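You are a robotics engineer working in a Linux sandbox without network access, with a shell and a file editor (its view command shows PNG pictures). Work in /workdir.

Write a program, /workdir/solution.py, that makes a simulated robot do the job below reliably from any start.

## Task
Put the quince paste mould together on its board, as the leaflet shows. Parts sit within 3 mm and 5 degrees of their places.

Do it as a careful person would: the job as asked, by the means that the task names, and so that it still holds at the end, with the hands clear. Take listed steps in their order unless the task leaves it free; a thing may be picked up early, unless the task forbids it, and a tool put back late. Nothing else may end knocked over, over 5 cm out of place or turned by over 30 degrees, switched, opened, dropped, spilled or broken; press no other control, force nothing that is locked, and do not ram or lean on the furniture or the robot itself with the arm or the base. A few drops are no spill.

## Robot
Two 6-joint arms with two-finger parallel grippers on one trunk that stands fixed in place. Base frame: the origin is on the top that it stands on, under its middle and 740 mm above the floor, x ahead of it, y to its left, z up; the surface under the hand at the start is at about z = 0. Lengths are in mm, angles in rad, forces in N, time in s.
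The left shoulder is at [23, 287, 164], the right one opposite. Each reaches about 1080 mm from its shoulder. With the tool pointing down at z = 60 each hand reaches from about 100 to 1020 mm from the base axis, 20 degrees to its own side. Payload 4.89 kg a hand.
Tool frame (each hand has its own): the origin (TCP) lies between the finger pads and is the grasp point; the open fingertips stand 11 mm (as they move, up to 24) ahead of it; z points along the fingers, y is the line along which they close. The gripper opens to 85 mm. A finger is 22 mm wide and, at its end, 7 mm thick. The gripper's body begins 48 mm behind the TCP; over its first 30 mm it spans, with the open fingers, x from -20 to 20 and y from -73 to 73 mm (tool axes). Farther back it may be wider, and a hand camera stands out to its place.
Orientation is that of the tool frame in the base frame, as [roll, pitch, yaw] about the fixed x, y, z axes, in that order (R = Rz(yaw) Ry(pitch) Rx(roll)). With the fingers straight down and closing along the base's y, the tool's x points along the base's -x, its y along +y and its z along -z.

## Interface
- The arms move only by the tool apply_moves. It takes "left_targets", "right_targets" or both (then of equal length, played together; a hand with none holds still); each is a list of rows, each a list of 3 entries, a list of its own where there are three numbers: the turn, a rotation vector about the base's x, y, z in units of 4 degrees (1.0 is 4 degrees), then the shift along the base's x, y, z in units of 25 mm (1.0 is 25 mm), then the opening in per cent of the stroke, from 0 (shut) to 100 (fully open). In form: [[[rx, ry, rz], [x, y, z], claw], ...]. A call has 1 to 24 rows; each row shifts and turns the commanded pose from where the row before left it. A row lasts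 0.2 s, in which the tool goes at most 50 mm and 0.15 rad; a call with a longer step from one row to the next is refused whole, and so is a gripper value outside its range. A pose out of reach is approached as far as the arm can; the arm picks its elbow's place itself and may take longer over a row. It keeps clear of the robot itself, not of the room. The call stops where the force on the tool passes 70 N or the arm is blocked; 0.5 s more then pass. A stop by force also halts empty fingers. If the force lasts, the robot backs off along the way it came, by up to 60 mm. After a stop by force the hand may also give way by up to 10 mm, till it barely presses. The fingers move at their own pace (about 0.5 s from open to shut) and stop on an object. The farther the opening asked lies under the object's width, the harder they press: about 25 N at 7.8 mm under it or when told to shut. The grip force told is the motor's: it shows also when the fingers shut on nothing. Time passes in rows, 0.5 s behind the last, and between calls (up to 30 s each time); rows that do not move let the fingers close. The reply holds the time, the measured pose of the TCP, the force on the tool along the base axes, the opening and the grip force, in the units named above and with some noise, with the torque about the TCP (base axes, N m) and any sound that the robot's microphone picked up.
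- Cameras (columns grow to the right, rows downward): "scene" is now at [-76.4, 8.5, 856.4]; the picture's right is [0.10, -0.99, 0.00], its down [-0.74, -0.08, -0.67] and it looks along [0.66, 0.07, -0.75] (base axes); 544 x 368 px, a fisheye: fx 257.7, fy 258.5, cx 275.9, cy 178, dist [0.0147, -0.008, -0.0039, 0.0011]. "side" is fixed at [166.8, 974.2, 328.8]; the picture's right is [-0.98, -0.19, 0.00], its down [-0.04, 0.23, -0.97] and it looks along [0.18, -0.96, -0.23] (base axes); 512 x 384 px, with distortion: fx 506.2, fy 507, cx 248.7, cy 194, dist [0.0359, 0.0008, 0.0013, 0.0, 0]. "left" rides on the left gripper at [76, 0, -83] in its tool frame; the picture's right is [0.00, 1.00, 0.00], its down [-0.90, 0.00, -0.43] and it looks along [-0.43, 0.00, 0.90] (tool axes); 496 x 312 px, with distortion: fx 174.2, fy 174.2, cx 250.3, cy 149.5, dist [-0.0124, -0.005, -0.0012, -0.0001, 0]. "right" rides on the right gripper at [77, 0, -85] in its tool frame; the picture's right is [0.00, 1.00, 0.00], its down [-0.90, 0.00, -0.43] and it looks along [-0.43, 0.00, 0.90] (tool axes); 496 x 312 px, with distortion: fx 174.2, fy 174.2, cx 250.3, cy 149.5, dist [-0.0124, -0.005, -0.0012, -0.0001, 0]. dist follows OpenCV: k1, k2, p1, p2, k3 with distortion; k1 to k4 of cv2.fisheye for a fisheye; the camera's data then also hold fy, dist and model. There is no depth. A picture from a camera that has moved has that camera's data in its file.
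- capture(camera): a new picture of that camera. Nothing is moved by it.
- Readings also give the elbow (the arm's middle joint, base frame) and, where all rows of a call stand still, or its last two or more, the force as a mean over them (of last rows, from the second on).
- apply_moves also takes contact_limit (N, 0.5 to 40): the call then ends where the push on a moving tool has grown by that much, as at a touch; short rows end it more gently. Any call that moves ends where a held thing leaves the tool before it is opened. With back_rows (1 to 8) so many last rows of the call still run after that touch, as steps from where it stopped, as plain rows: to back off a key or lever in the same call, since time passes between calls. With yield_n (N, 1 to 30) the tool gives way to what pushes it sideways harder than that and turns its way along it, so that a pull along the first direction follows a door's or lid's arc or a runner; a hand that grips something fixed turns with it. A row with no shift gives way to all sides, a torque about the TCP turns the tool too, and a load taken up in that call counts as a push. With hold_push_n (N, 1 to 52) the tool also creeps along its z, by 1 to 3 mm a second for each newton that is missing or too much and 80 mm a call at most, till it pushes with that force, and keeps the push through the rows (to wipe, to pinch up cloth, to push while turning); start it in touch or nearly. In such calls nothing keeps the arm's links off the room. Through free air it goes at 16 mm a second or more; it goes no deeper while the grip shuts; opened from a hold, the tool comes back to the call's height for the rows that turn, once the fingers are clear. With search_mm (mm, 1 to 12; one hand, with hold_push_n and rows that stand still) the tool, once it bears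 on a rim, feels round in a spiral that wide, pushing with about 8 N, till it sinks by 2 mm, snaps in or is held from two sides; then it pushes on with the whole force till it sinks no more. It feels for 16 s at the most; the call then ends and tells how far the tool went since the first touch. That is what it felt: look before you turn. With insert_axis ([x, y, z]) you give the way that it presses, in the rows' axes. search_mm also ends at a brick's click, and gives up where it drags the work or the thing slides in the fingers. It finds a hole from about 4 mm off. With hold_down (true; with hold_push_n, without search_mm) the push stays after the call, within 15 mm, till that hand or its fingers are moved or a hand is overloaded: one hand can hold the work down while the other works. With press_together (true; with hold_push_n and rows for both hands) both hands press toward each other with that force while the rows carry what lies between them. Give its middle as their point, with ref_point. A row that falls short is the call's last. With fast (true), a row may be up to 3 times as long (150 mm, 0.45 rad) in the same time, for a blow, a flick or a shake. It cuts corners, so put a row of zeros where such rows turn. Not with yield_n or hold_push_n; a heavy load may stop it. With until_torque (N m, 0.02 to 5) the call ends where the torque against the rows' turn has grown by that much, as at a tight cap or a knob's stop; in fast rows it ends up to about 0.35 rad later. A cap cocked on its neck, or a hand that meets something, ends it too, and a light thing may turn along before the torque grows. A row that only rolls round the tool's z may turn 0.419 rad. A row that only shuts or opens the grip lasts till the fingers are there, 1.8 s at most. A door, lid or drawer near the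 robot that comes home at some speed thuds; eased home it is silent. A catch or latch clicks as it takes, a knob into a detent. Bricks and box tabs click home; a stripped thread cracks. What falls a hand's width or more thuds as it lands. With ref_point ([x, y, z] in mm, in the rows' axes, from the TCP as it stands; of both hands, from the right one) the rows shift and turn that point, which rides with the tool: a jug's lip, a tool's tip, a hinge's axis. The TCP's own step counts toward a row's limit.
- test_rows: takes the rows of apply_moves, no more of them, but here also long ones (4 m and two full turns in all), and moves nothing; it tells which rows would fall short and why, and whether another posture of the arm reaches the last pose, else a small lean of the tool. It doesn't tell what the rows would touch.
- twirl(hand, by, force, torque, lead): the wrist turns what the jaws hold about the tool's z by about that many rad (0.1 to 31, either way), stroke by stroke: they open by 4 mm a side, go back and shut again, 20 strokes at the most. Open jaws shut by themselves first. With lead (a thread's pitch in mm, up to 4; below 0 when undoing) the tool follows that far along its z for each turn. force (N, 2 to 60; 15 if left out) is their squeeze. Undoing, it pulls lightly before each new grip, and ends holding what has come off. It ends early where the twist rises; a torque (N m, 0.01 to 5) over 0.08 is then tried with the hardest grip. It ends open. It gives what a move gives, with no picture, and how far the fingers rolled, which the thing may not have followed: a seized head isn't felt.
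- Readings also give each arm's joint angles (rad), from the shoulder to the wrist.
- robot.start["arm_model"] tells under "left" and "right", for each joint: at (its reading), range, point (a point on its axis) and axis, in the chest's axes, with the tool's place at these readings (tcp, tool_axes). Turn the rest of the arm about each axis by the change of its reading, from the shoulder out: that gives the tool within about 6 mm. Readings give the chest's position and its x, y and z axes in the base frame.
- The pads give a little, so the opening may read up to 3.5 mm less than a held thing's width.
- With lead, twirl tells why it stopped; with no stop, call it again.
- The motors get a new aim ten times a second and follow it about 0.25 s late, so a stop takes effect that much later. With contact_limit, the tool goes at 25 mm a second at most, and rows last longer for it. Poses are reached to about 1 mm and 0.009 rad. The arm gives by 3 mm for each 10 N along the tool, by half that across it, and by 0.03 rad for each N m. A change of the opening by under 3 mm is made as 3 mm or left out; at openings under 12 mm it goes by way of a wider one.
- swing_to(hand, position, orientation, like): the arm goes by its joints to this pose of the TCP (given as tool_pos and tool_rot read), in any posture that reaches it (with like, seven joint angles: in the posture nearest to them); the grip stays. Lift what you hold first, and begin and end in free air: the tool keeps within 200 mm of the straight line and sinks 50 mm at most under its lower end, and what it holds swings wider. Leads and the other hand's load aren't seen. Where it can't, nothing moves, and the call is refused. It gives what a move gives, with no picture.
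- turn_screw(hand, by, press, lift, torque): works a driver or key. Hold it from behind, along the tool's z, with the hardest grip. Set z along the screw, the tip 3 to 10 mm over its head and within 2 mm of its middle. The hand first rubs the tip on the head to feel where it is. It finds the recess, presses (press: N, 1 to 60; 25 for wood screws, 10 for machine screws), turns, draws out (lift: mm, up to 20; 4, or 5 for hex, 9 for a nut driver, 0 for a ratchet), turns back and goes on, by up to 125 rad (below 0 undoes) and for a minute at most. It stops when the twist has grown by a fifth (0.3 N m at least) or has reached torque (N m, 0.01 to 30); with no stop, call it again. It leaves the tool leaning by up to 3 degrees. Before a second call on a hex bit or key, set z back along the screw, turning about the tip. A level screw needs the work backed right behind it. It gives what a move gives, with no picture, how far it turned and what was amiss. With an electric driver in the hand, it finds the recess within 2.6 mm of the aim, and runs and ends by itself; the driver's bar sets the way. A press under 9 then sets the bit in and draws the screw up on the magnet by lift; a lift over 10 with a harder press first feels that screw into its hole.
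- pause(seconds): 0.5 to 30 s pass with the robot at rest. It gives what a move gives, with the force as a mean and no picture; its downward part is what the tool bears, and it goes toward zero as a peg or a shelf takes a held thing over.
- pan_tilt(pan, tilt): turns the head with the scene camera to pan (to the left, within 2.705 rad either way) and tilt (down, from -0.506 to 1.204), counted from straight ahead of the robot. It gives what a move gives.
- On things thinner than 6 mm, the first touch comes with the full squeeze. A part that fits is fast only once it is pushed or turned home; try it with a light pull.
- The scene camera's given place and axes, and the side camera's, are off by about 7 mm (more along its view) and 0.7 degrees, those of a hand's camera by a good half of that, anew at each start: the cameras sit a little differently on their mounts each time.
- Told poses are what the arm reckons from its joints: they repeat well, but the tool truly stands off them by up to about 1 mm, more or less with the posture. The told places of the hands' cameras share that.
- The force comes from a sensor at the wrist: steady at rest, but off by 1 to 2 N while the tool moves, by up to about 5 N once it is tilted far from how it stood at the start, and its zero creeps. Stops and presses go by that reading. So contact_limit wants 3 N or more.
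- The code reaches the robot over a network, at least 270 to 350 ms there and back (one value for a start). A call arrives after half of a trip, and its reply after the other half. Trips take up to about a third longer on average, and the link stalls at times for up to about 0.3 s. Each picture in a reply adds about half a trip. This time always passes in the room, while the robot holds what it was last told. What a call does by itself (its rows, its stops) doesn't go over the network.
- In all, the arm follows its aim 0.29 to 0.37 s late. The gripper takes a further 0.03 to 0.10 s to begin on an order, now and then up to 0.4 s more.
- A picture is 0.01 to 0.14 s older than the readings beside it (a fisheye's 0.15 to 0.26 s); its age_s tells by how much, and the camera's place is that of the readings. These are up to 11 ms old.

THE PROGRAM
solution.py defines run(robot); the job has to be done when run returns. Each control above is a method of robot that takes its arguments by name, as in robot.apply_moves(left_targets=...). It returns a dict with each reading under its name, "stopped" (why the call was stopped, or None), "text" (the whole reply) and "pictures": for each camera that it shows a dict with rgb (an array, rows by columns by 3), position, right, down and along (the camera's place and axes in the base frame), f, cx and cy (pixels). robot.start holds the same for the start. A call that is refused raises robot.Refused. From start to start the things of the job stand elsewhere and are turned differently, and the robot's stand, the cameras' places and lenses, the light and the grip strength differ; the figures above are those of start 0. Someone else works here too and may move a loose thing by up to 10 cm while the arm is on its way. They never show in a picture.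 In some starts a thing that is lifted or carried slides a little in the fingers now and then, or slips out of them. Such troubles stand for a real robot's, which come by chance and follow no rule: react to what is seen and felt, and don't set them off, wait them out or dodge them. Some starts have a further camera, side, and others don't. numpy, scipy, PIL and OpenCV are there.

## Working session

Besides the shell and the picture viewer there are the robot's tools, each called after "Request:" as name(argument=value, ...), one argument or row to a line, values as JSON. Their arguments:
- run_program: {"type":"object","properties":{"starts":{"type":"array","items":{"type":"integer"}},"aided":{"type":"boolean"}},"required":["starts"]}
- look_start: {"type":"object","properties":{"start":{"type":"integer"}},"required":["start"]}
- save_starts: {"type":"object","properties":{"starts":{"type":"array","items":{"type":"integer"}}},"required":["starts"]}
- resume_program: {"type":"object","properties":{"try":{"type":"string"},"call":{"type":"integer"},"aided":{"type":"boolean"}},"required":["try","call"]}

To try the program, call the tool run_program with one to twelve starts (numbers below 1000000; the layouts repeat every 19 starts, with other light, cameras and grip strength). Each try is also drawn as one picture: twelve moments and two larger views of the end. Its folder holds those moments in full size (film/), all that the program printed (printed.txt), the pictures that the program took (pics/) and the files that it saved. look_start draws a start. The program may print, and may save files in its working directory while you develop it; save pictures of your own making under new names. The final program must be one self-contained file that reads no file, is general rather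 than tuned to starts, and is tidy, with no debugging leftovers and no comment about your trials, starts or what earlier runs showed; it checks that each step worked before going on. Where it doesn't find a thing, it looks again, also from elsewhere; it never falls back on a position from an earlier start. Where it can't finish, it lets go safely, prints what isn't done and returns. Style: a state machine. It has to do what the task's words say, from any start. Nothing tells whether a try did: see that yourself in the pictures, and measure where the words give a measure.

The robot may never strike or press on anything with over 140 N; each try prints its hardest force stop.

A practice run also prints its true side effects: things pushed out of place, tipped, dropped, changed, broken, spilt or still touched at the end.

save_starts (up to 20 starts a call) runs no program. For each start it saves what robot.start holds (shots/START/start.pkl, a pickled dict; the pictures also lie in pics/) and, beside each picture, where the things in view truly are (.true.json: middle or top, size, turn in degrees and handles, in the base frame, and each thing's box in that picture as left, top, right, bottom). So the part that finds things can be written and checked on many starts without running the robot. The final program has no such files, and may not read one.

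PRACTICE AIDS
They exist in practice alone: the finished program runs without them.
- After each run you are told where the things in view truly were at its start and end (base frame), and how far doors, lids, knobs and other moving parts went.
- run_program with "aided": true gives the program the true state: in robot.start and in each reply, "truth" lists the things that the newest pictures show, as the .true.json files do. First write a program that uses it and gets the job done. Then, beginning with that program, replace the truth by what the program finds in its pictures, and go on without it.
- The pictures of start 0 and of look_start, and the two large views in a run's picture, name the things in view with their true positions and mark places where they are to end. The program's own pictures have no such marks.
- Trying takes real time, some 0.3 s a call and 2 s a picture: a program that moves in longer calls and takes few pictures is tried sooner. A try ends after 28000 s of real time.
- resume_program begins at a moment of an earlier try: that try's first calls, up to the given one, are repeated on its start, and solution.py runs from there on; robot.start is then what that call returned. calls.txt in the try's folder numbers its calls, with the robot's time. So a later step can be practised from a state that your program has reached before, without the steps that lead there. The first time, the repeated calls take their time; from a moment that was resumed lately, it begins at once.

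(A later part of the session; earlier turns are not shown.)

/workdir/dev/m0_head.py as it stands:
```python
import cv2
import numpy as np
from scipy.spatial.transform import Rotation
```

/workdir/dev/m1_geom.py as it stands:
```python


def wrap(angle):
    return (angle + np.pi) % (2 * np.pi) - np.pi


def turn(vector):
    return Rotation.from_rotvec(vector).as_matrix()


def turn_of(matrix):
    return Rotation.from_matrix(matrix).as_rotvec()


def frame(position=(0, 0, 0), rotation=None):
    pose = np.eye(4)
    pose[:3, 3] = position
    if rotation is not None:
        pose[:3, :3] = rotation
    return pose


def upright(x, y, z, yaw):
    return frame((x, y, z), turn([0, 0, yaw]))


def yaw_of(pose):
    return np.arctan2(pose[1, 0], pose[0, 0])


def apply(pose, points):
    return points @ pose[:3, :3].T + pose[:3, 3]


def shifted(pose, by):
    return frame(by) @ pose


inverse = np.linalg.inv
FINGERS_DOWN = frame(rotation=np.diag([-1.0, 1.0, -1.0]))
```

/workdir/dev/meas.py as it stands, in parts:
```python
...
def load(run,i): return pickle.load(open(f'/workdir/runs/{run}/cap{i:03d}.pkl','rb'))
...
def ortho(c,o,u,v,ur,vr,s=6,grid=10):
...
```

```bash
cd /workdir; cat dev/e6.py dev/e8.py dev/meas.py dev/mont.py; python3 -c "
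import json
d=json.load(open('dev/layouts.json'))
print(type(d))
for k in (d if isinstance(d,dict) else range(len(d))):
    print(k, d[k])
" | cut -c1-700
```

```text
def aimcam(eye,at,up):
    a=np.array(at,float)-eye; a/=np.linalg.norm(a)
    dn=np.array(up,float); dn-=a*(dn@a); dn/=np.linalg.norm(dn)
    C=np.array([[0,1,0],[-.903,0,-.43],[-.43,0,.903]]).T
    R=Rotation.from_matrix(np.array([np.cross(dn,a),dn,a]).T@C.T).as_matrix()
    return frame(np.array(eye)-R@[76,0,-83],R)
def run(robot):
    j=Job(robot); d=np.radians
    L,R=j.arms['left'],j.arms['right']
    L.go([shifted(L.aim,[0,0,120])]); R.go([shifted(R.aim,[0,0,120])])
    L.go(L.arc(L.aim,L.from_polar([0,400,400,0])))
    R.go(R.arc(R.aim,R.from_polar([0,330,650,0])))
    print(j.last['right_joint angles'])
    T=aimcam(np.array([330.,-200,160]),[60,-280,160],[0,0,1])
    L.go([upright(330,-50,300,d(-90))@FINGERS_DOWN])
    T=aimcam(np.array([150.,-20,165]),[60,-280,165],[0,0,1]); print(T[:3,3],L.test([T]))
    L.go([shifted(T,[100,0,100]),T]); j.cap('left','sh'); print(j.last['right_joint angles'])
    L.go([shifted(T,[100,0,100])])
    R.go(R.arc(R.aim,R.from_polar([d(-60),330,650,0])))
    T=aimcam(np.array([330.,-130,165]),[200,-350,165],[0,0,1]); print(T[:3,3],L.test([T]))
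    L.go([shifted(T,[50,50,60]),T]); j.cap('left','sh'); print(j.last['right_joint angles'])
    L.go([shifted(T,[50,50,60])])
    R.go(R.arc(R.aim,R.from_polar([d(-90),330,650,0])))
    T=aimcam(np.array([190.,-100,165]),[190,-420,165],[0,0,1]); print(T[:3,3],L.test([T]))
    L.go([shifted(T,[50,50,60]),T]); j.cap('left','sh'); print(j.last['right_joint angles'])
def aimcam(eye,at,up):
    a=np.array(at,float)-eye; a/=np.linalg.norm(a)
    dn=np.array(up,float); dn-=a*(dn@a); dn/=np.linalg.norm(dn)
    C=np.array([[0,1,0],[-.903,0,-.43],[-.43,0,.903]]).T
    R=Rotation.from_matrix(np.array([np.cross(dn,a),dn,a]).T@C.T).as_matrix()
    return frame(np.array(eye)-R@[76,0,-83],R)
def run(robot):
def run(robot):
    j=Job(robot); d=np.radians
    L,R=j.arms['left'],j.arms['right']
    L.go([shifted(L.aim,[0,0,120])]); R.go([shifted(R.aim,[0,0,120])])
    L.go(L.arc(L.aim,upright(350,250,350,d(-90))@FINGERS_DOWN))
    R.go(R.arc(R.aim,upright(350,-150,260,d(90))@FINGERS_DOWN))
    T=aimcam(np.array([350.,60,310]),[350,-150,310],[0,0,1])
    L.go([shifted(T,[0,100,0]),T])
    for w in (100,40,30,12):
        R.claw=w; R.go([R.aim]); j.cap('left','g'); j.cap('right','own')
    R.go(R.arc(R.aim,upright(350,-150,260,0)@FINGERS_DOWN)); j.cap('left','g')
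import numpy as np, cv2, pickle
from scipy.spatial.transform import Rotation as Rot
def load(run,i): return pickle.load(open(f'/workdir/runs/{run}/cap{i:03d}.pkl','rb'))
def proj(c,P):
    A=np.array([c['right'],c['down'],c['along']]); q=(P-c['position'])@A.T
    x,y=q[...,0]/q[...,2],q[...,1]/q[...,2]; k1,k2,p1,p2,k3=c['dist']; r2=x*x+y*y
    g=1+k1*r2+k2*r2*r2+k3*r2**3
    return np.stack([c['f']*(x*g+2*p1*x*y+p2*(r2+2*x*x))+c['cx'],c['fy']*(y*g+p1*(r2+2*y*y)+2*p2*x*y)+c['cy']],-1)
def ortho(c,o,u,v,ur,vr,s=6,grid=10):
    a=np.arange(ur[0],ur[1],1/s);b=np.arange(vr[1],vr[0],-1/s)
    P=np.array(o,float)+a[None,:,None]*np.array(u,float)+b[:,None,None]*np.array(v,float)
    m=proj(c,P).astype(np.float32)
    im=cv2.remap(c['rgb'][:,:,::-1].copy(),m[...,0],m[...,1],cv2.INTER_CUBIC)
    im=(255*(im/255.)**0.6).astype(np.uint8)
    for t in range(int(np.ceil(ur[0]/grid))*grid,int(ur[1]),grid):
        x=int(round((t-ur[0])*s)); im[::6,min(x,im.shape[1]-1)]=(0,255,0); cv2.putText(im,str(t),(x+1,12),0,.4,(0,255,255),1)
    for t in range(int(np.ceil(vr[0]/grid))*grid,int(vr[1]),grid):
        y=int(round((vr[1]-t)*s)); im[min(y,im.shape[0]-1),::6]=(0,255,0); cv2.putText(im,str(t),(1,y-1),0,.4,(0,255,255),1)
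    return im
import sys,cv2,numpy as np
# mont.py out scale cols files...
out,sc,cols=sys.argv[1],float(sys.argv[2]),int(sys.argv[3])
ims=[]
for f in sys.argv[4:]:
    im=cv2.imread(f)
    if im.shape[1]==496: im=im[::-1,::-1]
    im=cv2.resize(np.ascontiguousarray(im),None,fx=sc,fy=sc,interpolation=cv2.INTER_CUBIC)
    im=(255*(im/255.)**0.8).astype(np.uint8)
    cv2.putText(im,f.split('/')[-1][:-4],(5,15),0,0.5,(0,255,255),1)
    ims.append(im)
h=max(i.shape[0] for i in ims);w=max(i.shape[1] for i in ims)
rows=(len(ims)+cols-1)//cols
W=np.zeros((rows*h,cols*w,3),np.uint8)
for k,i in enumerate(ims): W[k//cols*h:k//cols*h+i.shape[0],k%cols*w:k%cols*w+i.shape[1]]=i
cv2.imwrite(out,W)
<class 'dict'>
0 [['cross wall', 272.0, -322.0, -26.0], ['cross wall', 294.0, -277.0, -26.0], ['cross wall', 316.0, -232.0, -26.0], ['dark tie bar', 504.0, -261.0, -177.0], ['dark tie bar', 515.0, -78.0, 130.0], ['leaflet', 682.0, 25.0, -91.0], ['mould board', 360.0, 50.0, -90.0], ['mould lid', 550.0, 405.0, 80.0], ['mould side', 233.0, 336.0, 103.0], ['mould side', 295.0, 351.0, -77.0], ['short rack', 294.0, -277.0, -26.0]]
1 [['cross wall', 181.0, -303.0, 21.0], ['cross wall', 199.0, -349.0, 21.0], ['cross wall', 216.0, -396.0, 21.0], ['dark tie bar', 353.0, -433.0, -32.0], ['dark tie bar', 412.0, -67.0, 97.0], ['leaflet', 607.0, -152.0, -91.0], ['mould board', 310.0, -50.0, -90.0], ['mould lid', 584.0, 285.0, -82.0], ['mould side', 236.0, 310.0, 75.0], ['mould side', 298.0, 294.0, -105.0]]
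2 [['cross wall', 192.0, -194.0, 4.0], ['cross wall', 196.0, -243.0, 4.0], ['cross wall', 199.0, -293.0, 4.0], ['dark tie bar', 295.0, -295.0, -110.0], ['dark tie bar', 417.0, -49.0, 88.0], ['leaflet', 601.0, -90.0, -84.0], ['long rack', 344.0, 325.0, -88.0], ['mould board', 310.0, 0.0, -90.0], ['mould lid', 596.0, 270.0, 26.0], ['mould side', 312.0, 324.0, 92.0], ['mould side', 376.0, 326.0, -88.0]]
3 [['cross wall', 195.0, -306.0, -11.0], ['cross wall', 204.0, -257.0, -11.0], ['cross wall', 213.0, -208.0, -11.0], ['dark tie bar', 454.0, 13.0, -74.0], ['dark tie bar', 457.0, -362.0, 133.0], ['leaflet', 610.0, -52.0, -87.0], ['long rack', 383.0, 351.0, -75.0], ['mould board', 310.0, 0.0, -90.0], ['mould lid', 587.0, 316.0, 81.0], ['mould side', 352.0, 343.0, 105.0], ['mould side', 414.0, 360.0, -75.0], ['short rack', 204.0, -257.0, -11.0]]
4 [['cross wall', 279.0, -372.0, -9.0], ['cross wall', 287.0, -323.0, -9.0], ['cross wall', 294.0, -273.0, -9.0], ['dark tie bar', 104.0, -261.0, -55.0], ['dark tie bar', 379.0, -308.0, 109.0], ['leaflet', 580.0, -46.0, -100.0], ['long rack', 245.0, 254.0, -93.0], ['mould board', 310.0, -50.0, -90.0], ['mould lid', 469.0, 312.0, -100.0], ['mould side', 213.0, 256.0, 87.0], ['mould side', 277.0, 253.0, -93.0], ['short rack', 287.0, -323.0, -9.0]]
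5 [['cross wall', 342.0, -418.0, -10.0], ['cross wall', 350.0, -369.0, -10.0], ['cross wall', 359.0, -320.0, -10.0], ['dark tie bar', 362.0, -562.0, -31.0], ['dark tie bar', 469.0, -270.0, 91.0], ['leaflet', 641.0, -232.0, -89.0], ['long rack', 267.0, 244.0, -80.0], ['mould board', 360.0, -100.0, -90.0], ['mould lid', 578.0, 295.0, -75.0], ['mould side', 236.0, 239.0, 100.0], ['mould side', 299.0, 249.0, -80.0]]
6 [['cross wall', 195.0, -264.0, 5.0], ['cross wall', 199.0, -314.0, 5.0], ['cross wall', 204.0, -364.0, 5.0], ['dark tie bar', -34.0, -182.0, 124.0], ['dark tie bar', 404.0, -315.0, -115.0], ['leaflet', 511.0, 40.0, -87.0], ['mould board', 210.0, 0.0, -90.0], ['mould lid', 464.0, 362.0, 165.0], ['mould side', 229.0, 337.0, 98.0], ['mould side', 292.0, 346.0, -82.0]]
7 [['cross wall', 164.0, -258.0, 36.0], ['cross wall', 194.0, -298.0, 36.0], ['cross wall', 223.0, -339.0, 36.0], ['dark tie bar', 148.0, 23.0, 134.0], ['dark tie bar', 438.0, -280.0, -107.0], ['leaflet', 616.0, -102.0, -85.0], ['mould board', 310.0, 0.0, -90.0], ['mould lid', 619.0, 221.0, -149.0], ['mould side', 234.0, 305.0, 96.0], ['mould side', 297.0, 312.0, -84.0], ['short rack', 194.0, -298.0, 36.0]]
8 [['cross wall', 203.0, -201.0, 2.0], ['cross wall', 205.0, -251.0, 2.0], ['cross wall', 208.0, -301.0, 2.0], ['dark tie bar', 304.0, -333.0, -89.0], ['dark tie bar', 395.0, -327.0, -43.0], ['leaflet', 592.0, -32.0, -89.0], ['long rack', 373.0, 280.0, -85.0], ['mould board', 360.0, -50.0, -90.0], ['mould lid', 571.0, 376.0, 21.0], ['mould side', 341.0, 278.0, 95.0], ['mould side', 405.0, 283.0, -85.0]]
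9 [['cross wall', 350.0, -243.0, 1.0], ['cross wall', 351.0, -293.0, 1.0], ['cross wall', 352.0, -343.0, 1.0], ['dark tie bar', 525.0, -378.0, 133.0], ['dark tie bar', 527.0, -197.0, -125.0], ['leaflet', 684.0, -50.0, -90.0], ['mould board', 360.0, 0.0, -90.0], ['mould lid', 609.0, 349.0, 37.0], ['mould side', 350.0, 313.0, 111.0], ['mould side', 410.0, 336.0, -69.0], ['short rack', 351.0, -293.0, 1.0]]
10 [['cross wall', 184.0, -330.0, -14.0], ['cross wall', 196.0, -281.0, -14.0], ['cross wall', 208.0, -233.0, -14.0], ['dark tie bar', 371.0, 22.0, 92.0], ['dark tie bar', 402.0, -253.0, -88.0], ['long rack', 309.0, 398.0, -103.0], ['mould lid', 455.0, 466.0, 92.0], ['mould side', 277.0, 405.0, 77.0], ['mould side', 340.0, 391.0, -103.0]]
11 [['cross wall', 236.0, -220.0, 26.0], ['cross wall', 258.0, -265.0, 26.0], ['cross wall', 280.0, -310.0, 26.0], ['dark tie bar', 84.0, -117.0, -58.0], ['dark tie bar', 412.0, -317.0, -82.0], ['leaflet', 542.0, -3.0, -95.0], ['mould board', 260.0, 50.0, -90.0], ['mould lid', 469.0, 331.0, 139.0], ['mould side', 238.0, 379.0, 79.0], ['mould side', 300.0, 367.0, -101.0], ['short rack', 258.0, -265.0, 26.0]]
12 [['cross wall', 231.0, -259.0, 31.0], ['cross wall', 258.0, -302.0, 31.0], ['cross wall', 284.0, -345.0, 31.0], ['dark tie bar', 221.0, -130.0, 118.0], ['dark tie bar', 418.0, -407.0, -38.0], ['leaflet', 559.0, -98.0, -93.0], ['long rack', 307.0, 263.0, -86.0], ['mould board', 360.0, -50.0, -90.0], ['mould lid', 636.0, 284.0, 130.0], ['mould side', 276.0, 261.0, 94.0], ['mould side', 339.0, 265.0, -86.0], ['short rack', 258.0, -302.0, 31.0]]
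13 [['cross wall', 278.0, -396.0, -4.0], ['cross wall', 282.0, -346.0, -4.0], ['cross wall', 285.0, -296.0, -4.0], ['dark tie bar', 169.0, -299.0, 133.0], ['dark tie bar', 308.0, -507.0, 53.0], ['long rack', 249.0, 216.0, -94.0], ['mould lid', 421.0, 215.0, -167.0], ['mould side', 217.0, 218.0, 86.0], ['mould side', 280.0, 213.0, -94.0]]
14 [['cross wall', 235.0, -203.0, 34.0], ['cross wall', 262.0, -245.0, 34.0], ['cross wall', 290.0, -287.0, 34.0], ['dark tie bar', 433.0, -97.0, 62.0], ['dark tie bar', 445.0, -294.0, 132.0], ['leaflet', 634.0, -50.0, -90.0], ['mould board', 310.0, 0.0, -90.0], ['mould lid', 535.0, 305.0, -108.0], ['mould side', 319.0, 308.0, 97.0], ['mould side', 382.0, 316.0, -83.0], ['short rack', 262.0, -245.0, 34.0]]
15 [['cross wall', 178.0, -206.0, 36.0], ['cross wall', 208.0, -246.0, 36.0], ['cross wall', 238.0, -287.0, 36.0], ['dark tie bar', 471.0, -243.0, -74.0], ['dark tie bar', 568.0, -295.0, 34.0], ['leaflet', 650.0, -7.0, -97.0], ['mould board', 360.0, 50.0, -90.0], ['mould lid', 522.0, 378.0, 38.0], ['mould side', 277.0, 400.0, 61.0], ['mould side', 333.0, 369.0, -119.0]]
16 [['cross wall', 179.0, -226.0, 11.0], ['cross wall', 189.0, -275.0, 11.0], ['cross wall', 199.0, -325.0, 11.0], ['dark tie bar', 372.0, -249.0, -137.0], ['dark tie bar', 430.0, -107.0, 73.0], ['leaflet', 618.0, -37.0, -89.0], ['mould board', 310.0, 0.0, -90.0], ['mould lid', 501.0, 356.0, 151.0], ['mould side', 281.0, 360.0, 80.0], ['mould side', 344.0, 350.0, -100.0]]
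17 [['cross wall', 213.0, -249.0, -2.0], ['cross wall', 215.0, -199.0, -2.0], ['cross wall', 217.0, -149.0, -2.0], ['dark tie bar', 342.0, -310.0, -66.0], ['dark tie bar', 389.0, -132.0, 178.0], ['leaflet', 658.0, -23.0, -84.0], ['long rack', 349.0, 395.0, -109.0], ['mould board', 360.0, 50.0, -90.0], ['mould lid', 547.0, 402.0, 3.0], ['mould side', 319.0, 405.0, 71.0], ['mould side', 379.0, 385.0, -109.0]]
18 [['cross wall', 207.0, -327.0, 16.0], ['cross wall', 220.0, -375.0, 16.0], ['cross wall', 234.0, -423.0, 16.0], ['dark tie bar', 154.0, -140.0, 88.0], ['dark tie bar', 410.0, -441.0, 53.0], ['leaflet', 553.0, -106.0, -96.0], ['mould board', 310.0, -50.0, -90.0], ['mould lid', 422.0, 324.0, 174.0], ['mould side', 189.0, 259.0, 102.0], ['mould side', 251.0, 273.0, -78.0], ['short rack', 220.0, -375.0, 16.0]]
```

```bash
cd /workdir; ls runs/006_start3 runs/011_start6 runs/004_start3 runs/003_start3 | tr '\n' ' '; cat start0/pics/000_scene.json; echo; cat shots/0/*scene*.true.json 2>/dev/null | head -c 1500; ls shots/0 shots/0/pics
```

```text
runs/003_start3: calls.txt cap000.pkl cap000_leaf.png cap001.pkl cap001_leaf.png cap002.pkl cap002_leaf.png cap003.pkl cap003_leaf.png cap004.pkl cap004_leaf.png cap005.pkl cap005_leaf.png cap006.pkl cap006_leaf.png cap007.pkl cap007_leaf.png cap008.pkl cap008_board.png cap009.pkl cap009_board.png cap010.pkl cap010_board.png cap011.pkl cap011_board.png cap012.pkl cap012_walls.png cap013.pkl cap013_walls.png cap014.pkl cap014_walls.png cap015.pkl cap015_bar.png cap016.pkl cap016_bar.png cap017.pkl cap017_sides.png cap018.pkl cap018_sides.png cap019.pkl cap019_sides.png cap020.pkl cap020_sides.png cap021.pkl cap021_sides.png cap022.pkl cap022_sides.png cap023.pkl cap023_lid.png cap024.pkl cap024_scene.png cap025.pkl cap025_side.png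 film film.png pics printed.txt solution.py  runs/004_start3: calls.txt cap000.pkl cap000_board.png cap001.pkl cap001_board.png cap002.pkl cap002_board.png cap003.pkl cap003_board.png cap004.pkl cap004_board.png cap005.pkl cap005_board.png cap006.pkl cap006_board.png cap007.pkl cap007_board.png cap008.pkl cap008_board.png cap009.pkl cap009_board.png cap010.pkl cap010_board.png cap011.pkl cap011_board.png cap012.pkl cap012_pre.png cap013.pkl cap013_held.png cap014.pkl cap014_held.png cap015.pkl cap015_held.png cap016.pkl cap016_sideface.png cap017.pkl cap017_sideface.png cap018.pkl cap018_sideface.png cap019.pkl cap019_sideface.png cap020.pkl cap020_pre.png cap021.pkl cap021_held.png cap022.pkl cap022_lidface.png cap023.pkl cap023_lidface.png cap024.pkl cap024_lidface.png cap025.pkl cap025_pre.png cap026.pkl cap026_held.png cap027.pkl cap027_held.png cap028.pkl cap028_wallface.png cap029.pkl cap029_wallface.png cap030.pkl cap030_wallface.png cap031.pkl cap031_pre.png cap032.pkl cap032_held.png cap033.pkl cap033_held.png cap034.pkl cap034_barface.png cap035.pkl cap035_barface.png cap036.pkl cap036_barface.png film film.png pics printed.txt solution.py  runs/006_start3: calls.txt cap000.pkl cap000_look.png cap001.pkl cap001_pre.png cap002.pkl cap002_grip.png cap003.pkl cap003_high.png cap004.pkl cap004_hover.png cap005.pkl cap005_in.png cap006.pkl cap006_done.png cap007.pkl cap007_look.png cap008.pkl cap008_pre.png cap009.pkl cap009_grip.png cap010.pkl cap010_high.png cap011.pkl cap011_hover.png cap012.pkl cap012_in.png cap013.pkl cap013_done.png cap014.pkl cap014_look.png cap015.pkl cap015_pre.png cap016.pkl cap016_grip.png cap017.pkl cap017_high.png cap018.pkl cap018_hover.png cap019.pkl cap019_in.png cap020.pkl cap020_done.png cap021.pkl cap021_look.png cap022.pkl cap022_pre.png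 cap023.pkl cap023_grip.png cap024.pkl cap024_high.png cap025.pkl cap025_hover.png cap026.pkl cap026_in.png cap027.pkl cap027_done.png cap028.pkl cap028_look.png cap029.pkl cap029_pre.png cap030.pkl cap030_grip.png cap031.pkl cap031_high.png cap032.pkl cap032_hover.png cap033.pkl cap033_in.png cap034.pkl cap034_done.png cap035.pkl cap035_look.png cap036.pkl cap036_pre.png cap037.pkl cap037_grip.png cap038.pkl cap038_high.png cap039.pkl cap039_hover.png cap040.pkl cap040_in.png cap041.pkl cap041_done.png cap042.pkl cap042_look.png cap043.pkl cap043_pre.png cap044.pkl cap044_grip.png cap045.pkl cap045_high.png cap046.pkl cap046_hover.png cap047.pkl cap047_in.png cap048.pkl cap048_done.png cap049.pkl cap049_look.png cap050.pkl cap050_pre.png cap051.pkl cap051_grip.png cap052.pkl cap052_high.png cap053.pkl cap053_hover.png cap054.pkl cap054_in.png cap055.pkl cap055_done.png cap056.pkl cap056_end.png film film.png pics printed.txt solution.py  runs/011_start6: calls.txt cap000.pkl cap000_room.png cap001.pkl cap001_room.png cap002.pkl cap002_room.png film film.png pics printed.txt solution.py {"position": [-76.4, 8.5, 856.4], "right": [0.1017, -0.9948, 0.0], "down": [-0.7422, -0.0759, -0.6659], "along": [0.6624, 0.0677, -0.7461], "f": 257.7, "cx": 275.9, "cy": 178.0, "fy": 258.5, "dist": [0.0147, -0.008, -0.0039, 0.0011], "model": "fisheye", "age_s": 0.214}
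shots/0:
pics
start.pkl

shots/0/pics:
000_left.json
000_left.png
000_left.true.json
000_right.json
000_right.png
000_right.true.json
000_scene.json
000_scene.png
000_scene.true.json
000_side.json
000_side.png
000_side.true.json
```

View /workdir/start0/pics/000_scene.png

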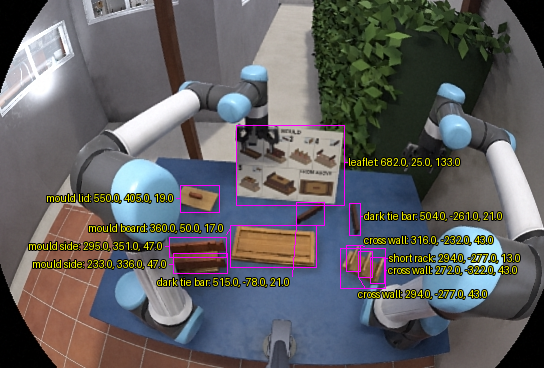

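```bash
cd /workdir; R=runs/006_start3; python3 dev/mont.py v/a.png 1.0 4 $R/cap000_*.png $R/cap001_*.png $R/cap002_*.png $R/cap004_*.png $R/cap007_*.png $R/cap008_*.png $R/cap011_*.png $R/cap013_*.png $R/cap014_*.png $R/cap015_*.png $R/cap018_*.png $R/cap020_*.png $R/cap035_*.png $R/cap036_*.png $R/cap049_*.png $R/cap053_*.png; cat $R/solution.py | head -90; cat $R/printed.txt | head -60
```

```text
import numpy as np, cv2, pickle, time
from scipy.spatial.transform import Rotation as Rot
def down(yaw):
    "tool pointing down; yaw = direction (rad) of tool's -x (0 = start pose)"
    return Rot.from_euler('xyz',[np.pi,0,np.pi+yaw]).as_matrix()
class H:
    def __init__(s,robot):
        s.r=robot; s.last=robot.start; s.n=0; s.claw={'left':100,'right':100}; s.log=[]
    def pose(s,h):
        return np.array(s.last[h+'_tool_pos']), Rot.from_euler('xyz',s.last[h+'_tool_rot']).as_matrix()
    def rows(s,h,p,R,claw=None,step=45,rstep=0.14):
        p0,R0=s.pose(h)
        if R is None: R=R0
        d=np.array(p,float)-p0; rv=Rot.from_matrix(R@R0.T).as_rotvec()
        n=int(max(1,np.ceil(np.linalg.norm(d)/step),np.ceil(np.linalg.norm(rv)/rstep)))
        if claw is not None: s.claw[h]=claw
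        return [[list(map(float,np.degrees(rv)/4/n)),list(map(float,d/25/n)),s.claw[h]]]*n
    def go(s,h,p,R=None,claw=None,step=45,**kw):
        rows=s.rows(h,p,R,claw,step)
        while rows:
            s.last=s.r.apply_moves(**{h+'_targets':rows[:24]},**kw); rows=rows[24:]
            if s.last['stopped']: print('STOP',s.last['stopped']); break
        q,Q=s.pose(h)
        print(h,'go',np.round(p,1),'->',q,'F',s.last[h+'_ft_force'],'w',s.last[h+'_width'],'t',s.last['clock'])
        return s.last
    def cam_to(s,h,eye,at,up=None):
        "put the hand camera at eye looking at 'at'; picture's down is toward 'up' hint"
        a=np.array(at,float)-eye; a/=np.linalg.norm(a)
        dn=np.array(up if up is not None else [1,0,0.3],float); dn-=a*(dn@a); dn/=np.linalg.norm(dn)
        rt=np.cross(dn,a)
        C=np.array([[0,1,0],[-.903,0,-.43],[-.43,0,.903]]).T
        R=np.array([rt,dn,a]).T@C.T
        R=Rot.from_matrix(R).as_matrix()
        return np.array(eye)-R@[76,0,-83],R
    def cap(s,c,tag=''):
        r=s.r.capture(camera=c)
        p=r['pictures'][c]
        d=dict(p); d['tag']=tag; d['cam']=c; d['truth']=r.get('truth')
        for h in ('left','right'):
            for k in ('_tool_pos','_tool_rot','_width'): d[h+k]=r.get(h+k,s.last.get(h+k))
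        pickle.dump(d,open(f'cap{s.n:03d}.pkl','wb')); 
        cv2.imwrite(f'cap{s.n:03d}_{tag}.png',p['rgb'][:,:,::-1]); s.n+=1
        return r
class H2(H):
    def __init__(s,robot):
        H.__init__(s,robot); s.cmd={k:H.pose(s,k) for k in ('left','right')}
    def rows(s,h,p,R,claw=None,step=45,rstep=0.14):
        p0,R0=s.cmd[h]
        if R is None: R=R0
        d=np.array(p,float)-p0; rv=Rot.from_matrix(R@R0.T).as_rotvec()
        n=int(max(1,np.ceil(np.linalg.norm(d)/step),np.ceil(np.linalg.norm(rv)/rstep)))
        if claw is not None: s.claw[h]=claw
        s.cmd[h]=(np.array(p,float),R)
        return [[list(map(float,np.degrees(rv)/4/n)),list(map(float,d/25/n)),s.claw[h]]]*n
def rep(h,hand,t): print('  ',t,(h.last['stopped'] or '')[:30],h.last[hand+'_tool_pos'],h.last[hand+'_tool_rot'],h.last[hand+'_ft_force'],h.last[hand+'_moment'],h.last['clock'])
def place(h,hand,src,yaw0,dst,yaw1,zg,zend,dz,opn):
    d=np.radians
    h.go(hand,[*src,170],down(d(yaw0)),claw=opn)
    h.cap(hand,'look')
    h.go(hand,[*src,zg],down(d(yaw0)))
    h.cap(hand,'pre')
    h.go(hand,[*src,zg],None,claw=0); h.cap(hand,'grip')
    h.go(hand,[*src,200],down(d(yaw0)))
    h.go(hand,[*dst,200],down(d(yaw1))); h.cap(hand,'high')
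    h.go(hand,[*dst,zend+dz+8],down(d(yaw1))); h.cap(hand,'hover');rep(h,hand,'hover')
    h.go(hand,[*dst,zend+3],None,step=5,contact_limit=15); rep(h,hand,'in')
    if h.last['stopped']:
        h.cmd[hand]=h.pose(hand); h.cap(hand,'jam')
        h.last=h.r.apply_moves(**{hand+'_targets':[[[0,0,0],[0,0,0],0]]*3},hold_push_n=12,search_mm=3); print(h.last['text']); rep(h,hand,'search')
        h.cmd[hand]=h.pose(hand)
    else:
        h.go(hand,[*dst,zend-3],None,step=5); rep(h,hand,'seat')
        h.last=h.r.pause(seconds=0.5); rep(h,hand,'seat')
    h.cap(hand,'in')
    h.go(hand,h.pose(hand)[0],None,claw=opn)
    h.go(hand,[*dst,170],down(d(yaw1))); h.cap(hand,'done')
def run(robot):
    h=H2(robot); d=np.radians
    h.go('left',[400,450,300],down(0))
    h.go('right',[350,-350,250],down(0))
    place(h,'left',(414,360),-75,(351.5,0),-90,72,80,16,45)
    place(h,'left',(352,343),-75,(268.5,0),-90,72,80,16,45)
    h.go('left',[400,350,250],down(d(-90)))
    place(h,'right',(213,-208),-11,(310,80),0,66,82,62,35)
    place(h,'right',(204,-257),-11,(310,0),0,66,82,62,35)
    place(h,'right',(195,-306),-11,(310,-80),0,66,82,62,35)
    place(h,'right',(457,-362),-47,(310,112),0,38,104,24,45)
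    place(h,'right',(454,13),-74,(310,-112),0,38,104,24,45)
    h.go('right',[350,-350,250],down(0))
    place(h,'left',(587,316),-99,(310,0),-90,42,126,6,50)
left go [400 450 300] -> [399.8 449.1 299.8] F [0.0, 0.0, 0.2] w 85.2 t 2.3
right go [ 350 -350  250] -> [ 349.7 -349.8  249.7] F [0.0, -0.2, 0.7] w 85.2 t 4.1
left go [414 360 170] -> [413.6 359.2 169.4] F [-0.5, 0.3, -0.1] w 38.0 t 7.1
left go [414 360  72] -> [413.7 360.   71.8] F [-0.2, -0.1, 0.1] w 38.0 t 9.2
left go [414 360  72] -> [413.6 360.   71.8] F [0.1, 0.0, 0.2] w 12.0 t 11.1
left go [414 360 200] -> [413.5 359.8 199.3] F [-0.2, -0.5, -1.3] w 12.0 t 13.3
left go [351.5   0.  200. ] -> [ 3.514e+02 -3.000e-01  1.994e+02] F [-0.3, 0.4, -1.3] w 12.0 t 16.1
left go [351.5   0.  104. ] -> [ 3.516e+02 -3.000e-01  1.036e+02] F [-0.3, 0.2, -1.1] w 12.0 t 18.2
   hover  [351.6, -0.3, 103.6] [-3.14, 0.0, 1.567] [-0.3, 0.2, -1.1] [-0.02, -0.03, 0.01] 18.2
left go [351.5   0.   83. ] -> [ 3.52e+02 -3.00e-01  8.32e+01] F [-1.3, 0.4, -0.7] w 12.0 t 20.7
   in  [352.0, -0.3, 83.2] [-3.14, 0.0, 1.569] [-1.3, 0.4, -0.7] [0.01, -0.06, 0.04] 20.7
left go [351.5   0.   77. ] -> [ 3.521e+02 -2.000e-01  8.000e+01] F [-3.1, 2.4, 8.1] w 12.0 t 22.1
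   seat  [352.1, -0.2, 80.0] [-3.14, 0.0, 1.569] [-3.1, 2.4, 8.1] [0.04, -0.02, 0.05] 22.1
   seat  [352.1, -0.2, 80.0] [-3.14, 0.0, 1.569] [-2.9, 2.4, 8.1] [0.04, 0.02, 0.05] 23.4
left go [ 3.521e+02 -2.000e-01  8.000e+01] -> [ 3.522e+02 -3.000e-01  7.960e+01] F [-1.1, 0.0, 0.1] w 38.4 t 25.8
left go [351.5   0.  170. ] -> [ 3.521e+02 -3.000e-01  1.698e+02] F [-0.6, -0.4, -0.4] w 38.4 t 27.3
left go [352 343 170] -> [352.3 343.1 169.5] F [-0.3, 0.0, -0.1] w 38.4 t 30.4
left go [352 343  72] -> [352.4 343.4  71.7] F [-0.7, 0.2, 0.0] w 38.4 t 32.6
left go [352 343  72] -> [352.3 343.3  71.9] F [-0.6, 0.2, -0.2] w 12.0 t 34.5
left go [352 343 200] -> [352.7 343.4 199.6] F [-0.8, 0.2, -1.1] w 12.0 t 36.6
left go [268.5   0.  200. ] -> [ 2.694e+02 -2.000e-01  1.994e+02] F [-0.3, -0.7, -0.7] w 12.0 t 39.1
left go [268.5   0.  104. ] -> [2.697e+02 1.000e-01 1.036e+02] F [-0.5, -0.3, -1.4] w 12.0 t 41.3
   hover  [269.7, 0.1, 103.6] [3.139, -0.002, 1.571] [-0.5, -0.3, -1.4] [0.04, -0.07, 0.02] 41.3
left go [268.5   0.   83. ] -> [269.3  -0.   82.7] F [-0.7, -0.9, -0.9] w 12.0 t 43.7
   in  [269.3, -0.0, 82.7] [3.139, -0.002, 1.571] [-0.7, -0.9, -0.9] [0.14, -0.08, 0.0] 43.7
left go [268.5   0.   77. ] -> [269.3   0.   79.9] F [-2.7, 2.2, 8.1] w 12.0 t 45.1
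   seat  [269.3, 0.0, 79.9] [3.139, -0.002, 1.571] [-2.7, 2.2, 8.1] [0.13, -0.04, 0.05] 45.1
   seat  [269.3, 0.0, 79.9] [3.139, -0.002, 1.571] [-2.7, 2.0, 7.8] [0.05, -0.07, 0.04] 46.4
left go [269.3   0.   79.9] -> [270.5  -0.5  79.9] F [-0.5, -0.7, -0.2] w 38.4 t 48.8
left go [268.5   0.  170. ] -> [268.8   0.3 169.7] F [-0.3, 0.0, -0.3] w 38.4 t 50.4
left go [400 350 250] -> [400.1 349.7 249.3] F [-0.1, -0.4, -0.2] w 38.4 t 53.7
right go [ 213 -208  170] -> [ 212.6 -208.2  170.7] F [0.1, -0.5, 0.7] w 30.0 t 55.7
right go [ 213 -208   66] -> [ 213.2 -207.9   66.3] F [-0.3, -0.9, 0.8] w 30.0 t 57.8
right go [ 213 -208   66] -> [ 213.  -208.1   66.1] F [-0.4, -1.0, 1.1] w 8.0 t 59.6
right go [ 213 -208  200] -> [ 213.3 -208.1  200.1] F [0.4, -0.7, 0.6] w 8.0 t 61.8
right go [310  80 200] -> [310.2  80.2 199.7] F [-0.8, -0.3, -0.1] w 8.0 t 64.2
right go [310  80 152] -> [310.4  80.  152.5] F [-0.4, -0.5, 1.0] w 8.0 t 66.1
   hover  [310.4, 80.0, 152.5] [-3.141, 0.004, -3.138] [-0.4, -0.5, 1.0] [0.07, -0.05, 0.0] 66.1
right go [310  80  85] -> [310.7  80.   84.9] F [-0.3, -0.6, 1.0] w 8.0 t 70.4
   in  [310.7, 80.0, 84.9] [-3.14, 0.004, -3.138] [-0.3, -0.6, 1.0] [0.08, -0.04, 0.0] 70.4
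right go [310  80  79] -> [310.9  80.   81.9] F [-0.5, -3.1, 7.8] w 8.0 t 71.8
   seat  [310.9, 80.0, 81.9] [-3.142, -0.002, -3.138] [-0.5, -3.1, 7.8] [0.16, 0.09, 0.02] 71.8
   seat  [310.9, 80.0, 81.9] [-3.142, 0.0, -3.138] [-0.4, -3.4, 7.7] [0.21, 0.12, 0.01] 73.1
right go [310.9  80.   81.9] -> [311.6  80.1  82. ] F [-0.3, -0.4, 0.4] w 30.0 t 74.8
right go [310  80 170] -> [310.2  79.3 169.5] F [-0.2, -0.7, 0.4] w 30.0 t 76.2
right go [ 204 -257  170] -> [ 205.3 -256.9  169.5] F [-0.2, -0.1, 0.4] w 30.0 t 79.3
right go [ 204 -257   66] -> [ 204.6 -256.9   94.5] F [0.0, -0.5, 0.8] w 30.0 t 81.4
right go [ 204 -257   66] -> [ 205.6 -256.6   96.9] F [-0.6, -0.6, 7.0] w 0.0 t 83.3
STOP stopped in row 3 (right hand): the held thing left the tool; the commanded pose is now the measured one
right go [ 204 -257  200] -> [ 204.4 -257.   184.9] F [0.1, -1.0, 0.5] w 0.0 t 85.2
right go [310   0 200] -> [3.100e+02 1.000e-01 1.845e+02] F [-0.5, -0.9, 0.7] w 0.0 t 87.6
right go [310   0 152] -> [3.101e+02 1.000e-01 1.366e+02] F [0.2, -0.8, 0.4] w 0.0 t 89.5
   hover  [310.1, 0.1, 136.6] [3.138, 0.002, 3.134] [0.2, -0.8, 0.4] [0.12, 0.02, 0.01] 89.5
right go [310   0  85] -> [ 3.10e+02 -2.00e-01  6.99e+01] F [-0.5, -0.6, 1.0] w 0.0 t 93.8
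   in  [310.0, -0.2, 69.9] [3.136, 0.002, 3.135] [-0.5, -0.6, 1.0] [0.08, -0.08, 0.01] 93.8
right go [310   0  79] -> [ 3.102e+02 -3.000e-01  6.380e+01] F [0.1, -0.4, 0.4] w 0.0 t 95.2
   seat  [310.2, -0.3, 63.8] [3.136, 0.002, 3.135] [0.1, -0.4, 0.4] [0.05, 0.02, -0.01] 95.2
   seat  [310.2, -0.3, 63.8] [3.136, 0.002, 3.135] [0.4, -0.8, 0.4] [0.1, 0.06, 0.01] 96.5
right go [ 3.102e+02 -3.000e-01  6.380e+01] -> [3.102e+02 1.000e-01 5.140e+01] F [-1.8, -0.9, 8.6] w 30.4 t 98.2
right go [310   0 170] -> [310.   -0.4 155.2] F [-0.5, -0.8, 0.5] w 30.0 t 99.8
```

View /workdir/v/a.png

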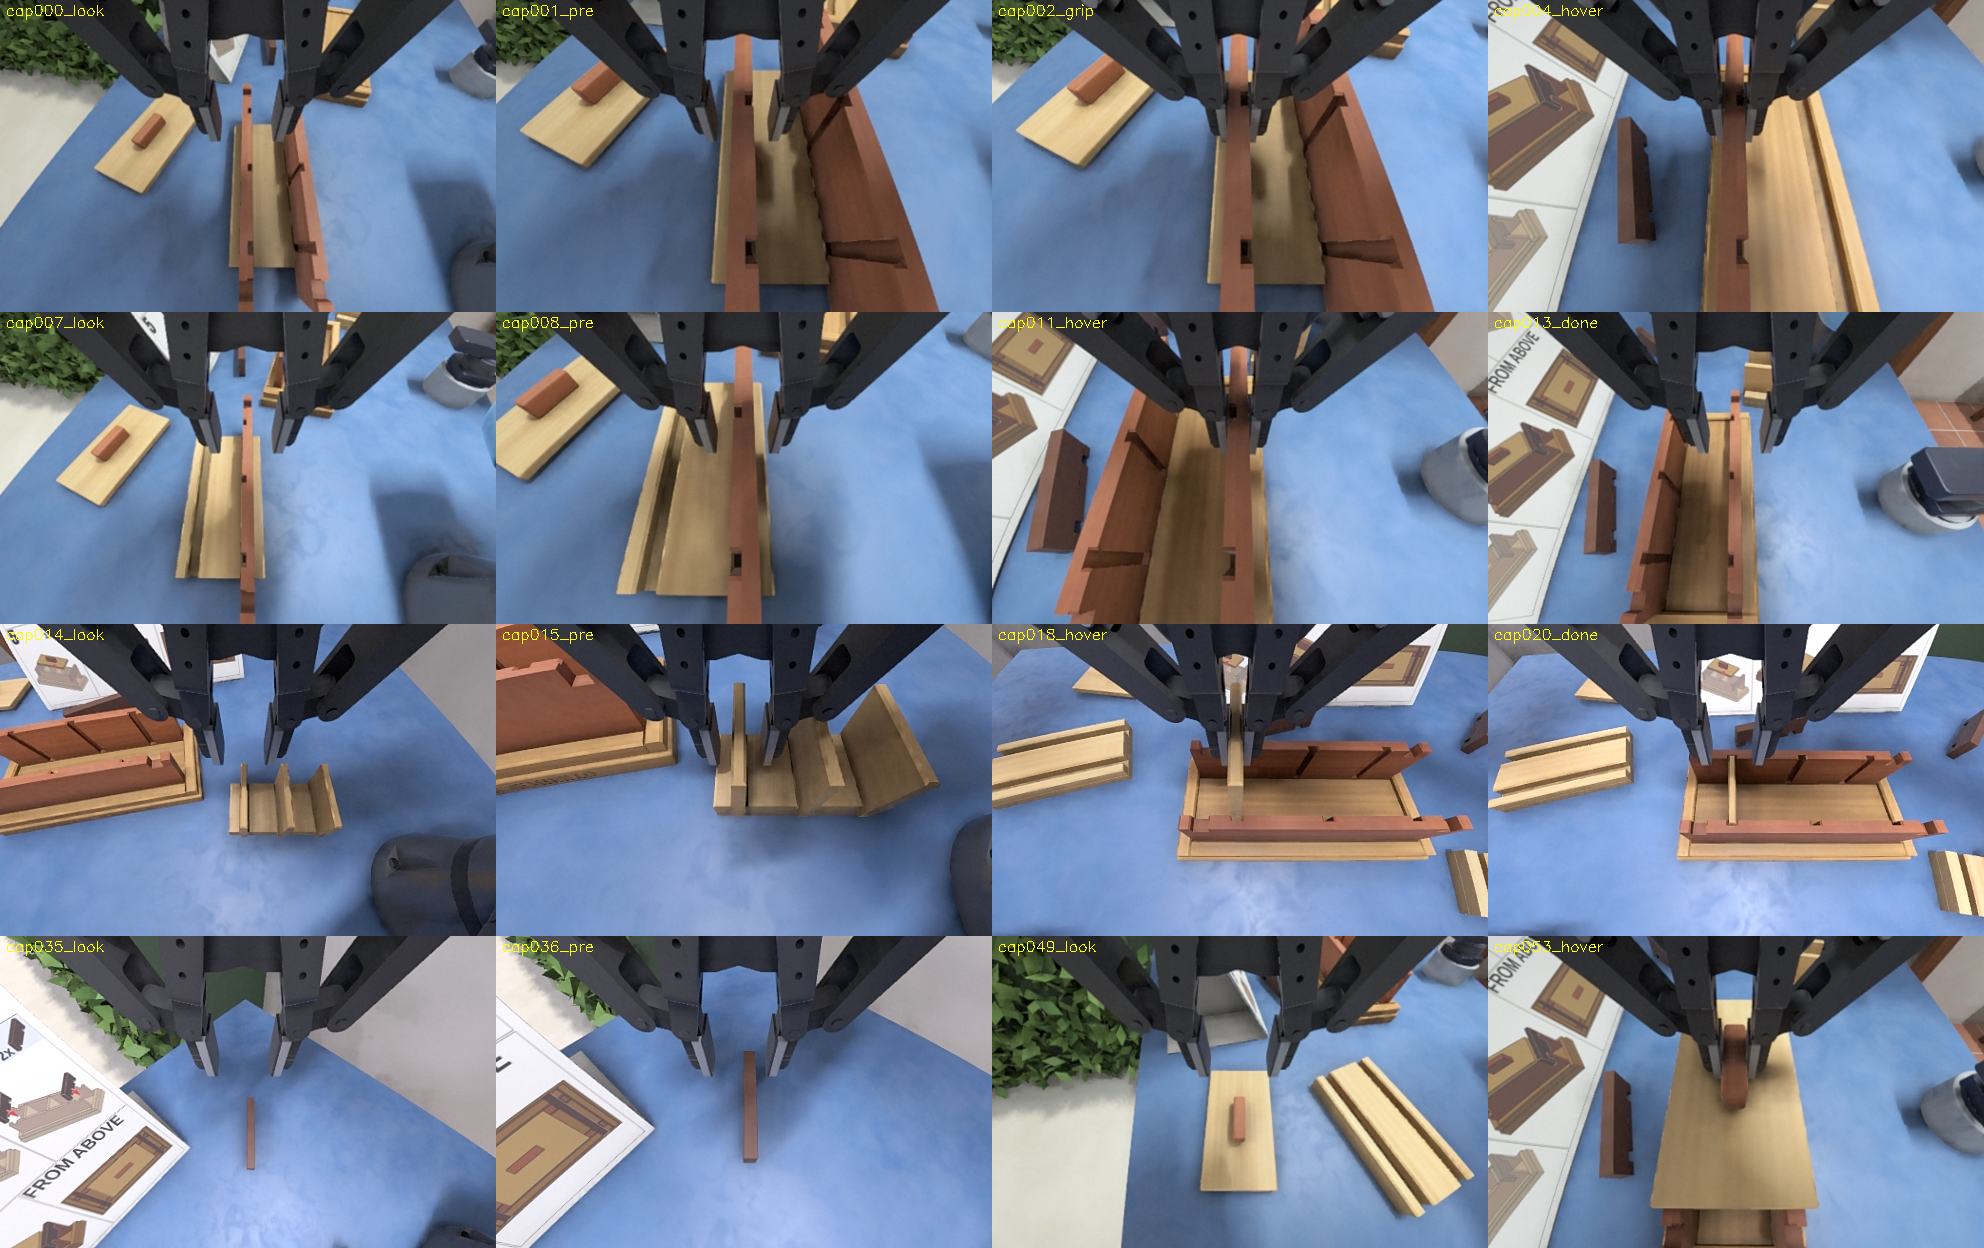

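```bash
cd /workdir/dev; sed -i '7d' e8.py; cat m0_head.py m1_geom.py e5.py e8.py > ../solution.py; python3 -c "import ast;ast.parse(open('../solution.py').read())"; cat ../shots/0/pics/000_scene.true.json | head -c 1200; echo; python3 - <<'E'
import pickle
s=pickle.load(open('/workdir/shots/0/start.pkl','rb'))
print(s.keys()); print(s['arm_model']['left']); print(s['text'][:1500])
E
```

```text
{"time_s": 0.0, "things": [{"name": "mould side", "centre": [295.0, 351.0, 47.0], "size": [260.0, 12.0, 70.0], "yaw": -77.0, "tilt": 0, "foot_top_z": [12.0, 82.0], "box": [169, 237, 226, 257]}, {"name": "mould side", "centre": [233.0, 336.0, 47.0], "size": [260.0, 12.0, 70.0], "yaw": 103.0, "tilt": 0, "foot_top_z": [12.0, 82.0], "box": [173, 253, 227, 273]}, {"name": "cross wall", "centre": [316.0, -232.0, 43.0], "size": [80.0, 8.0, 61.0], "yaw": -26.0, "tilt": 0, "foot_top_z": [12.0, 73.0], "box": [346, 245, 360, 271]}, {"name": "cross wall", "centre": [294.0, -277.0, 43.0], "size": [80.0, 8.0, 61.0], "yaw": -26.0, "tilt": 0, "foot_top_z": [12.0, 73.0], "box": [358, 251, 372, 277]}, {"name": "cross wall", "centre": [272.0, -322.0, 43.0], "size": [80.0, 8.0, 61.0], "yaw": -26.0, "tilt": 0, "foot_top_z": [12.0, 73.0], "box": [370, 257, 384, 283]}, {"name": "dark tie bar", "centre": [515.0, -78.0, 21.0], "size": [128.0, 14.0, 42.0], "yaw": 130.0, "tilt": 0, "foot_top_z": [0.0, 42.0], "box": [296, 202, 324, 225]}, {"name": "dark tie bar", "centre": [504.0, -261.0, 21.0], "size": [128.0, 14.0, 42.0], "yaw": -177.0, "tilt": 0, "foot_top_z": [0.0, 42.0], "box": [349, 203, 360, 235]}, {"n
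dict_keys(['stopped', 'text', 'clock', 'left_tool_pos', 'left_tool_rot', 'left_ft_force', 'left_moment', 'left_width', 'left_grasp_force', 'left_joint angles', 'left_elbow', 'right_tool_pos', 'right_tool_rot', 'right_ft_force', 'right_moment', 'right_width', 'right_grasp_force', 'right_joint angles', 'right_elbow', 'chest position', 'chest axes', 'head pan, tilt', 'pictures', 'arm_model'])
{'at': [0.27245, 0.25883, 0.0, 1.46852, 1.7277, 1.57045, 0.27332], 'range': [[-2.96706, 2.96706], [-1.65806, 1.95477], [0.0, 0.0], [0.03491, 2.86234], [-1.15192, 4.76475], [-2.96706, 2.96706], [-3.05433, 3.05433]], 'point': [[60.0, 420.0, 0.0], [22.9, 287.1, 0.0], [22.9, 287.1, 0.0], [162.9, 384.0, 410.9], [535.8, 279.8, 349.8], [501.6, 157.5, 349.8], [598.0, 130.5, 249.8]], 'axis': [[0.0, 0.0, -1.0], [0.2691, 0.9631, 0.0], [0.0, 0.0, 0.0], [0.2691, 0.9631, 0.0], [-0.2691, -0.9631, 0.0], [0.9631, -0.2691, 0.0004], [-0.0002, 0.0005, 1.0]], 'slides': [False, False, False, False, False, False, False], 'tcp': [598.0, 130.4, 107.8], 'tool_axes': [[-1.0, -0.0009, -0.0002], [-0.0009, 1.0, -0.0005], [0.0002, -0.0005, -1.0]]}
clock: 0.0
left_tool_pos: [598.1, 130.6, 271.6]
left_tool_rot: [-3.142, 0.0, -3.14]
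left_ft_force: [0.0, 0.0, 0.0]
left_moment: [0.0, 0.0, 0.0]
left_width: 85.0
left_grasp_force: 0.0
left_joint angles: [0.272, 0.258, 0.0, 1.468, 1.728, 1.571, 0.274]
left_elbow: [163.1, 384.1, 575.1]
right_tool_pos: [498.7, -407.2, 329.6]
right_tool_rot: [-3.14, 0.0, -3.14]
right_ft_force: [0.0, 0.0, 0.0]
right_moment: [0.0, 0.0, 0.0]
right_width: 85.0
right_grasp_force: 0.1
right_joint angles: [-0.281, -0.176, 0.0, 1.775, 1.599, 1.573, -0.283]
right_elbow: [-9.1, -393.0, 583.2]
chest position: [0.0, 0.0, 164.2]
chest axes: [[1.0, 0.0004, 0.0], [-0.0004, 1.0, 0.0], [0.0, 0.0, 1.0]]
head pan, tilt: [0.101, 0.841]
```

Request:
run_program(
  starts=[9],
  aided=true,
)

```text
start 9: the program ran to its end; ended at 26 s after 19 calls; force stops 0; side effects: none; picture: runs/013_start9/film.png
truly, at the start (base frame, mm): mould side middle [410.0, 336.0, 47.0], turned -69.0 degrees; mould side middle [350.0, 313.0, 47.0], turned 111.0 degrees; cross wall middle [350.0, -243.0, 43.0], turned 1.0 degrees; cross wall middle [351.0, -293.0, 43.0], turned 1.0 degrees; cross wall middle [352.0, -343.0, 43.0], turned 1.0 degrees; dark tie bar middle [527.0, -197.0, 21.0], turned -125.0 degrees; dark tie bar middle [525.0, -378.0, 21.0], turned 133.0 degrees; mould lid middle [609.0, 349.0, 19.0], turned 37.0 degrees; leaflet middle [684.0, -50.0, 133.0], turned -90.0 degrees; short rack middle [351.0, -293.0, 13.0], turned 1.0 degrees; mould board middle [360.0, 0.0, 17.0], turned -90.0 degrees
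truly, at the end (base frame, mm): mould side middle [410.0, 336.0, 47.0], turned -69.0 degrees; mould side middle [350.0, 313.0, 47.0], turned 111.0 degrees; cross wall middle [350.0, -243.0, 43.0], turned 1.0 degrees; cross wall middle [351.0, -293.0, 43.0], turned 1.0 degrees; cross wall middle [352.0, -343.0, 43.0], turned 1.0 degrees; dark tie bar middle [527.0, -197.0, 21.0], turned -125.0 degrees; dark tie bar middle [525.0, -378.0, 21.0], turned 133.0 degrees; mould lid middle [609.0, 349.0, 19.0], turned 37.0 degrees; short rack middle [351.0, -293.0, 13.0], turned 1.0 degrees; mould board middle [360.0, 0.0, 17.0], turned -90.0 degrees; leaflet middle [684.0, -50.0, 133.0], turned -90.0 degrees
```

```bash
cd /workdir; python3 - <<'E'
import sys; sys.path.insert(0,'dev')
from meas import *
ims=[]
for i in (0,2,4,6,8):
    c=load('013_start9',i)
    p=np.array(c['right_tool_pos']); R=Rot.from_euler('xyz',c['right_tool_rot']).as_matrix()
    print(p,c['right_width'])
    u=R[:,1] if i<8 else R[:,0]
    ims.append(ortho(c,p,u,-R[:,2],(-100,100),(-30,170),s=3,grid=20))
cv2.imwrite('v/a.png',np.vstack([np.hstack(ims[:3]),np.hstack([ims[3],ims[4],ims[4]*0])]))
E
```

```text
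[ 350.  -150.3  260.2] 85.2
[ 350.  -150.3  260.2] 33.6
[ 350.  -150.3  260.2] 25.5
[ 350.  -150.3  260.2] 9.6
[ 350.  -150.3  260.1] 9.6
```

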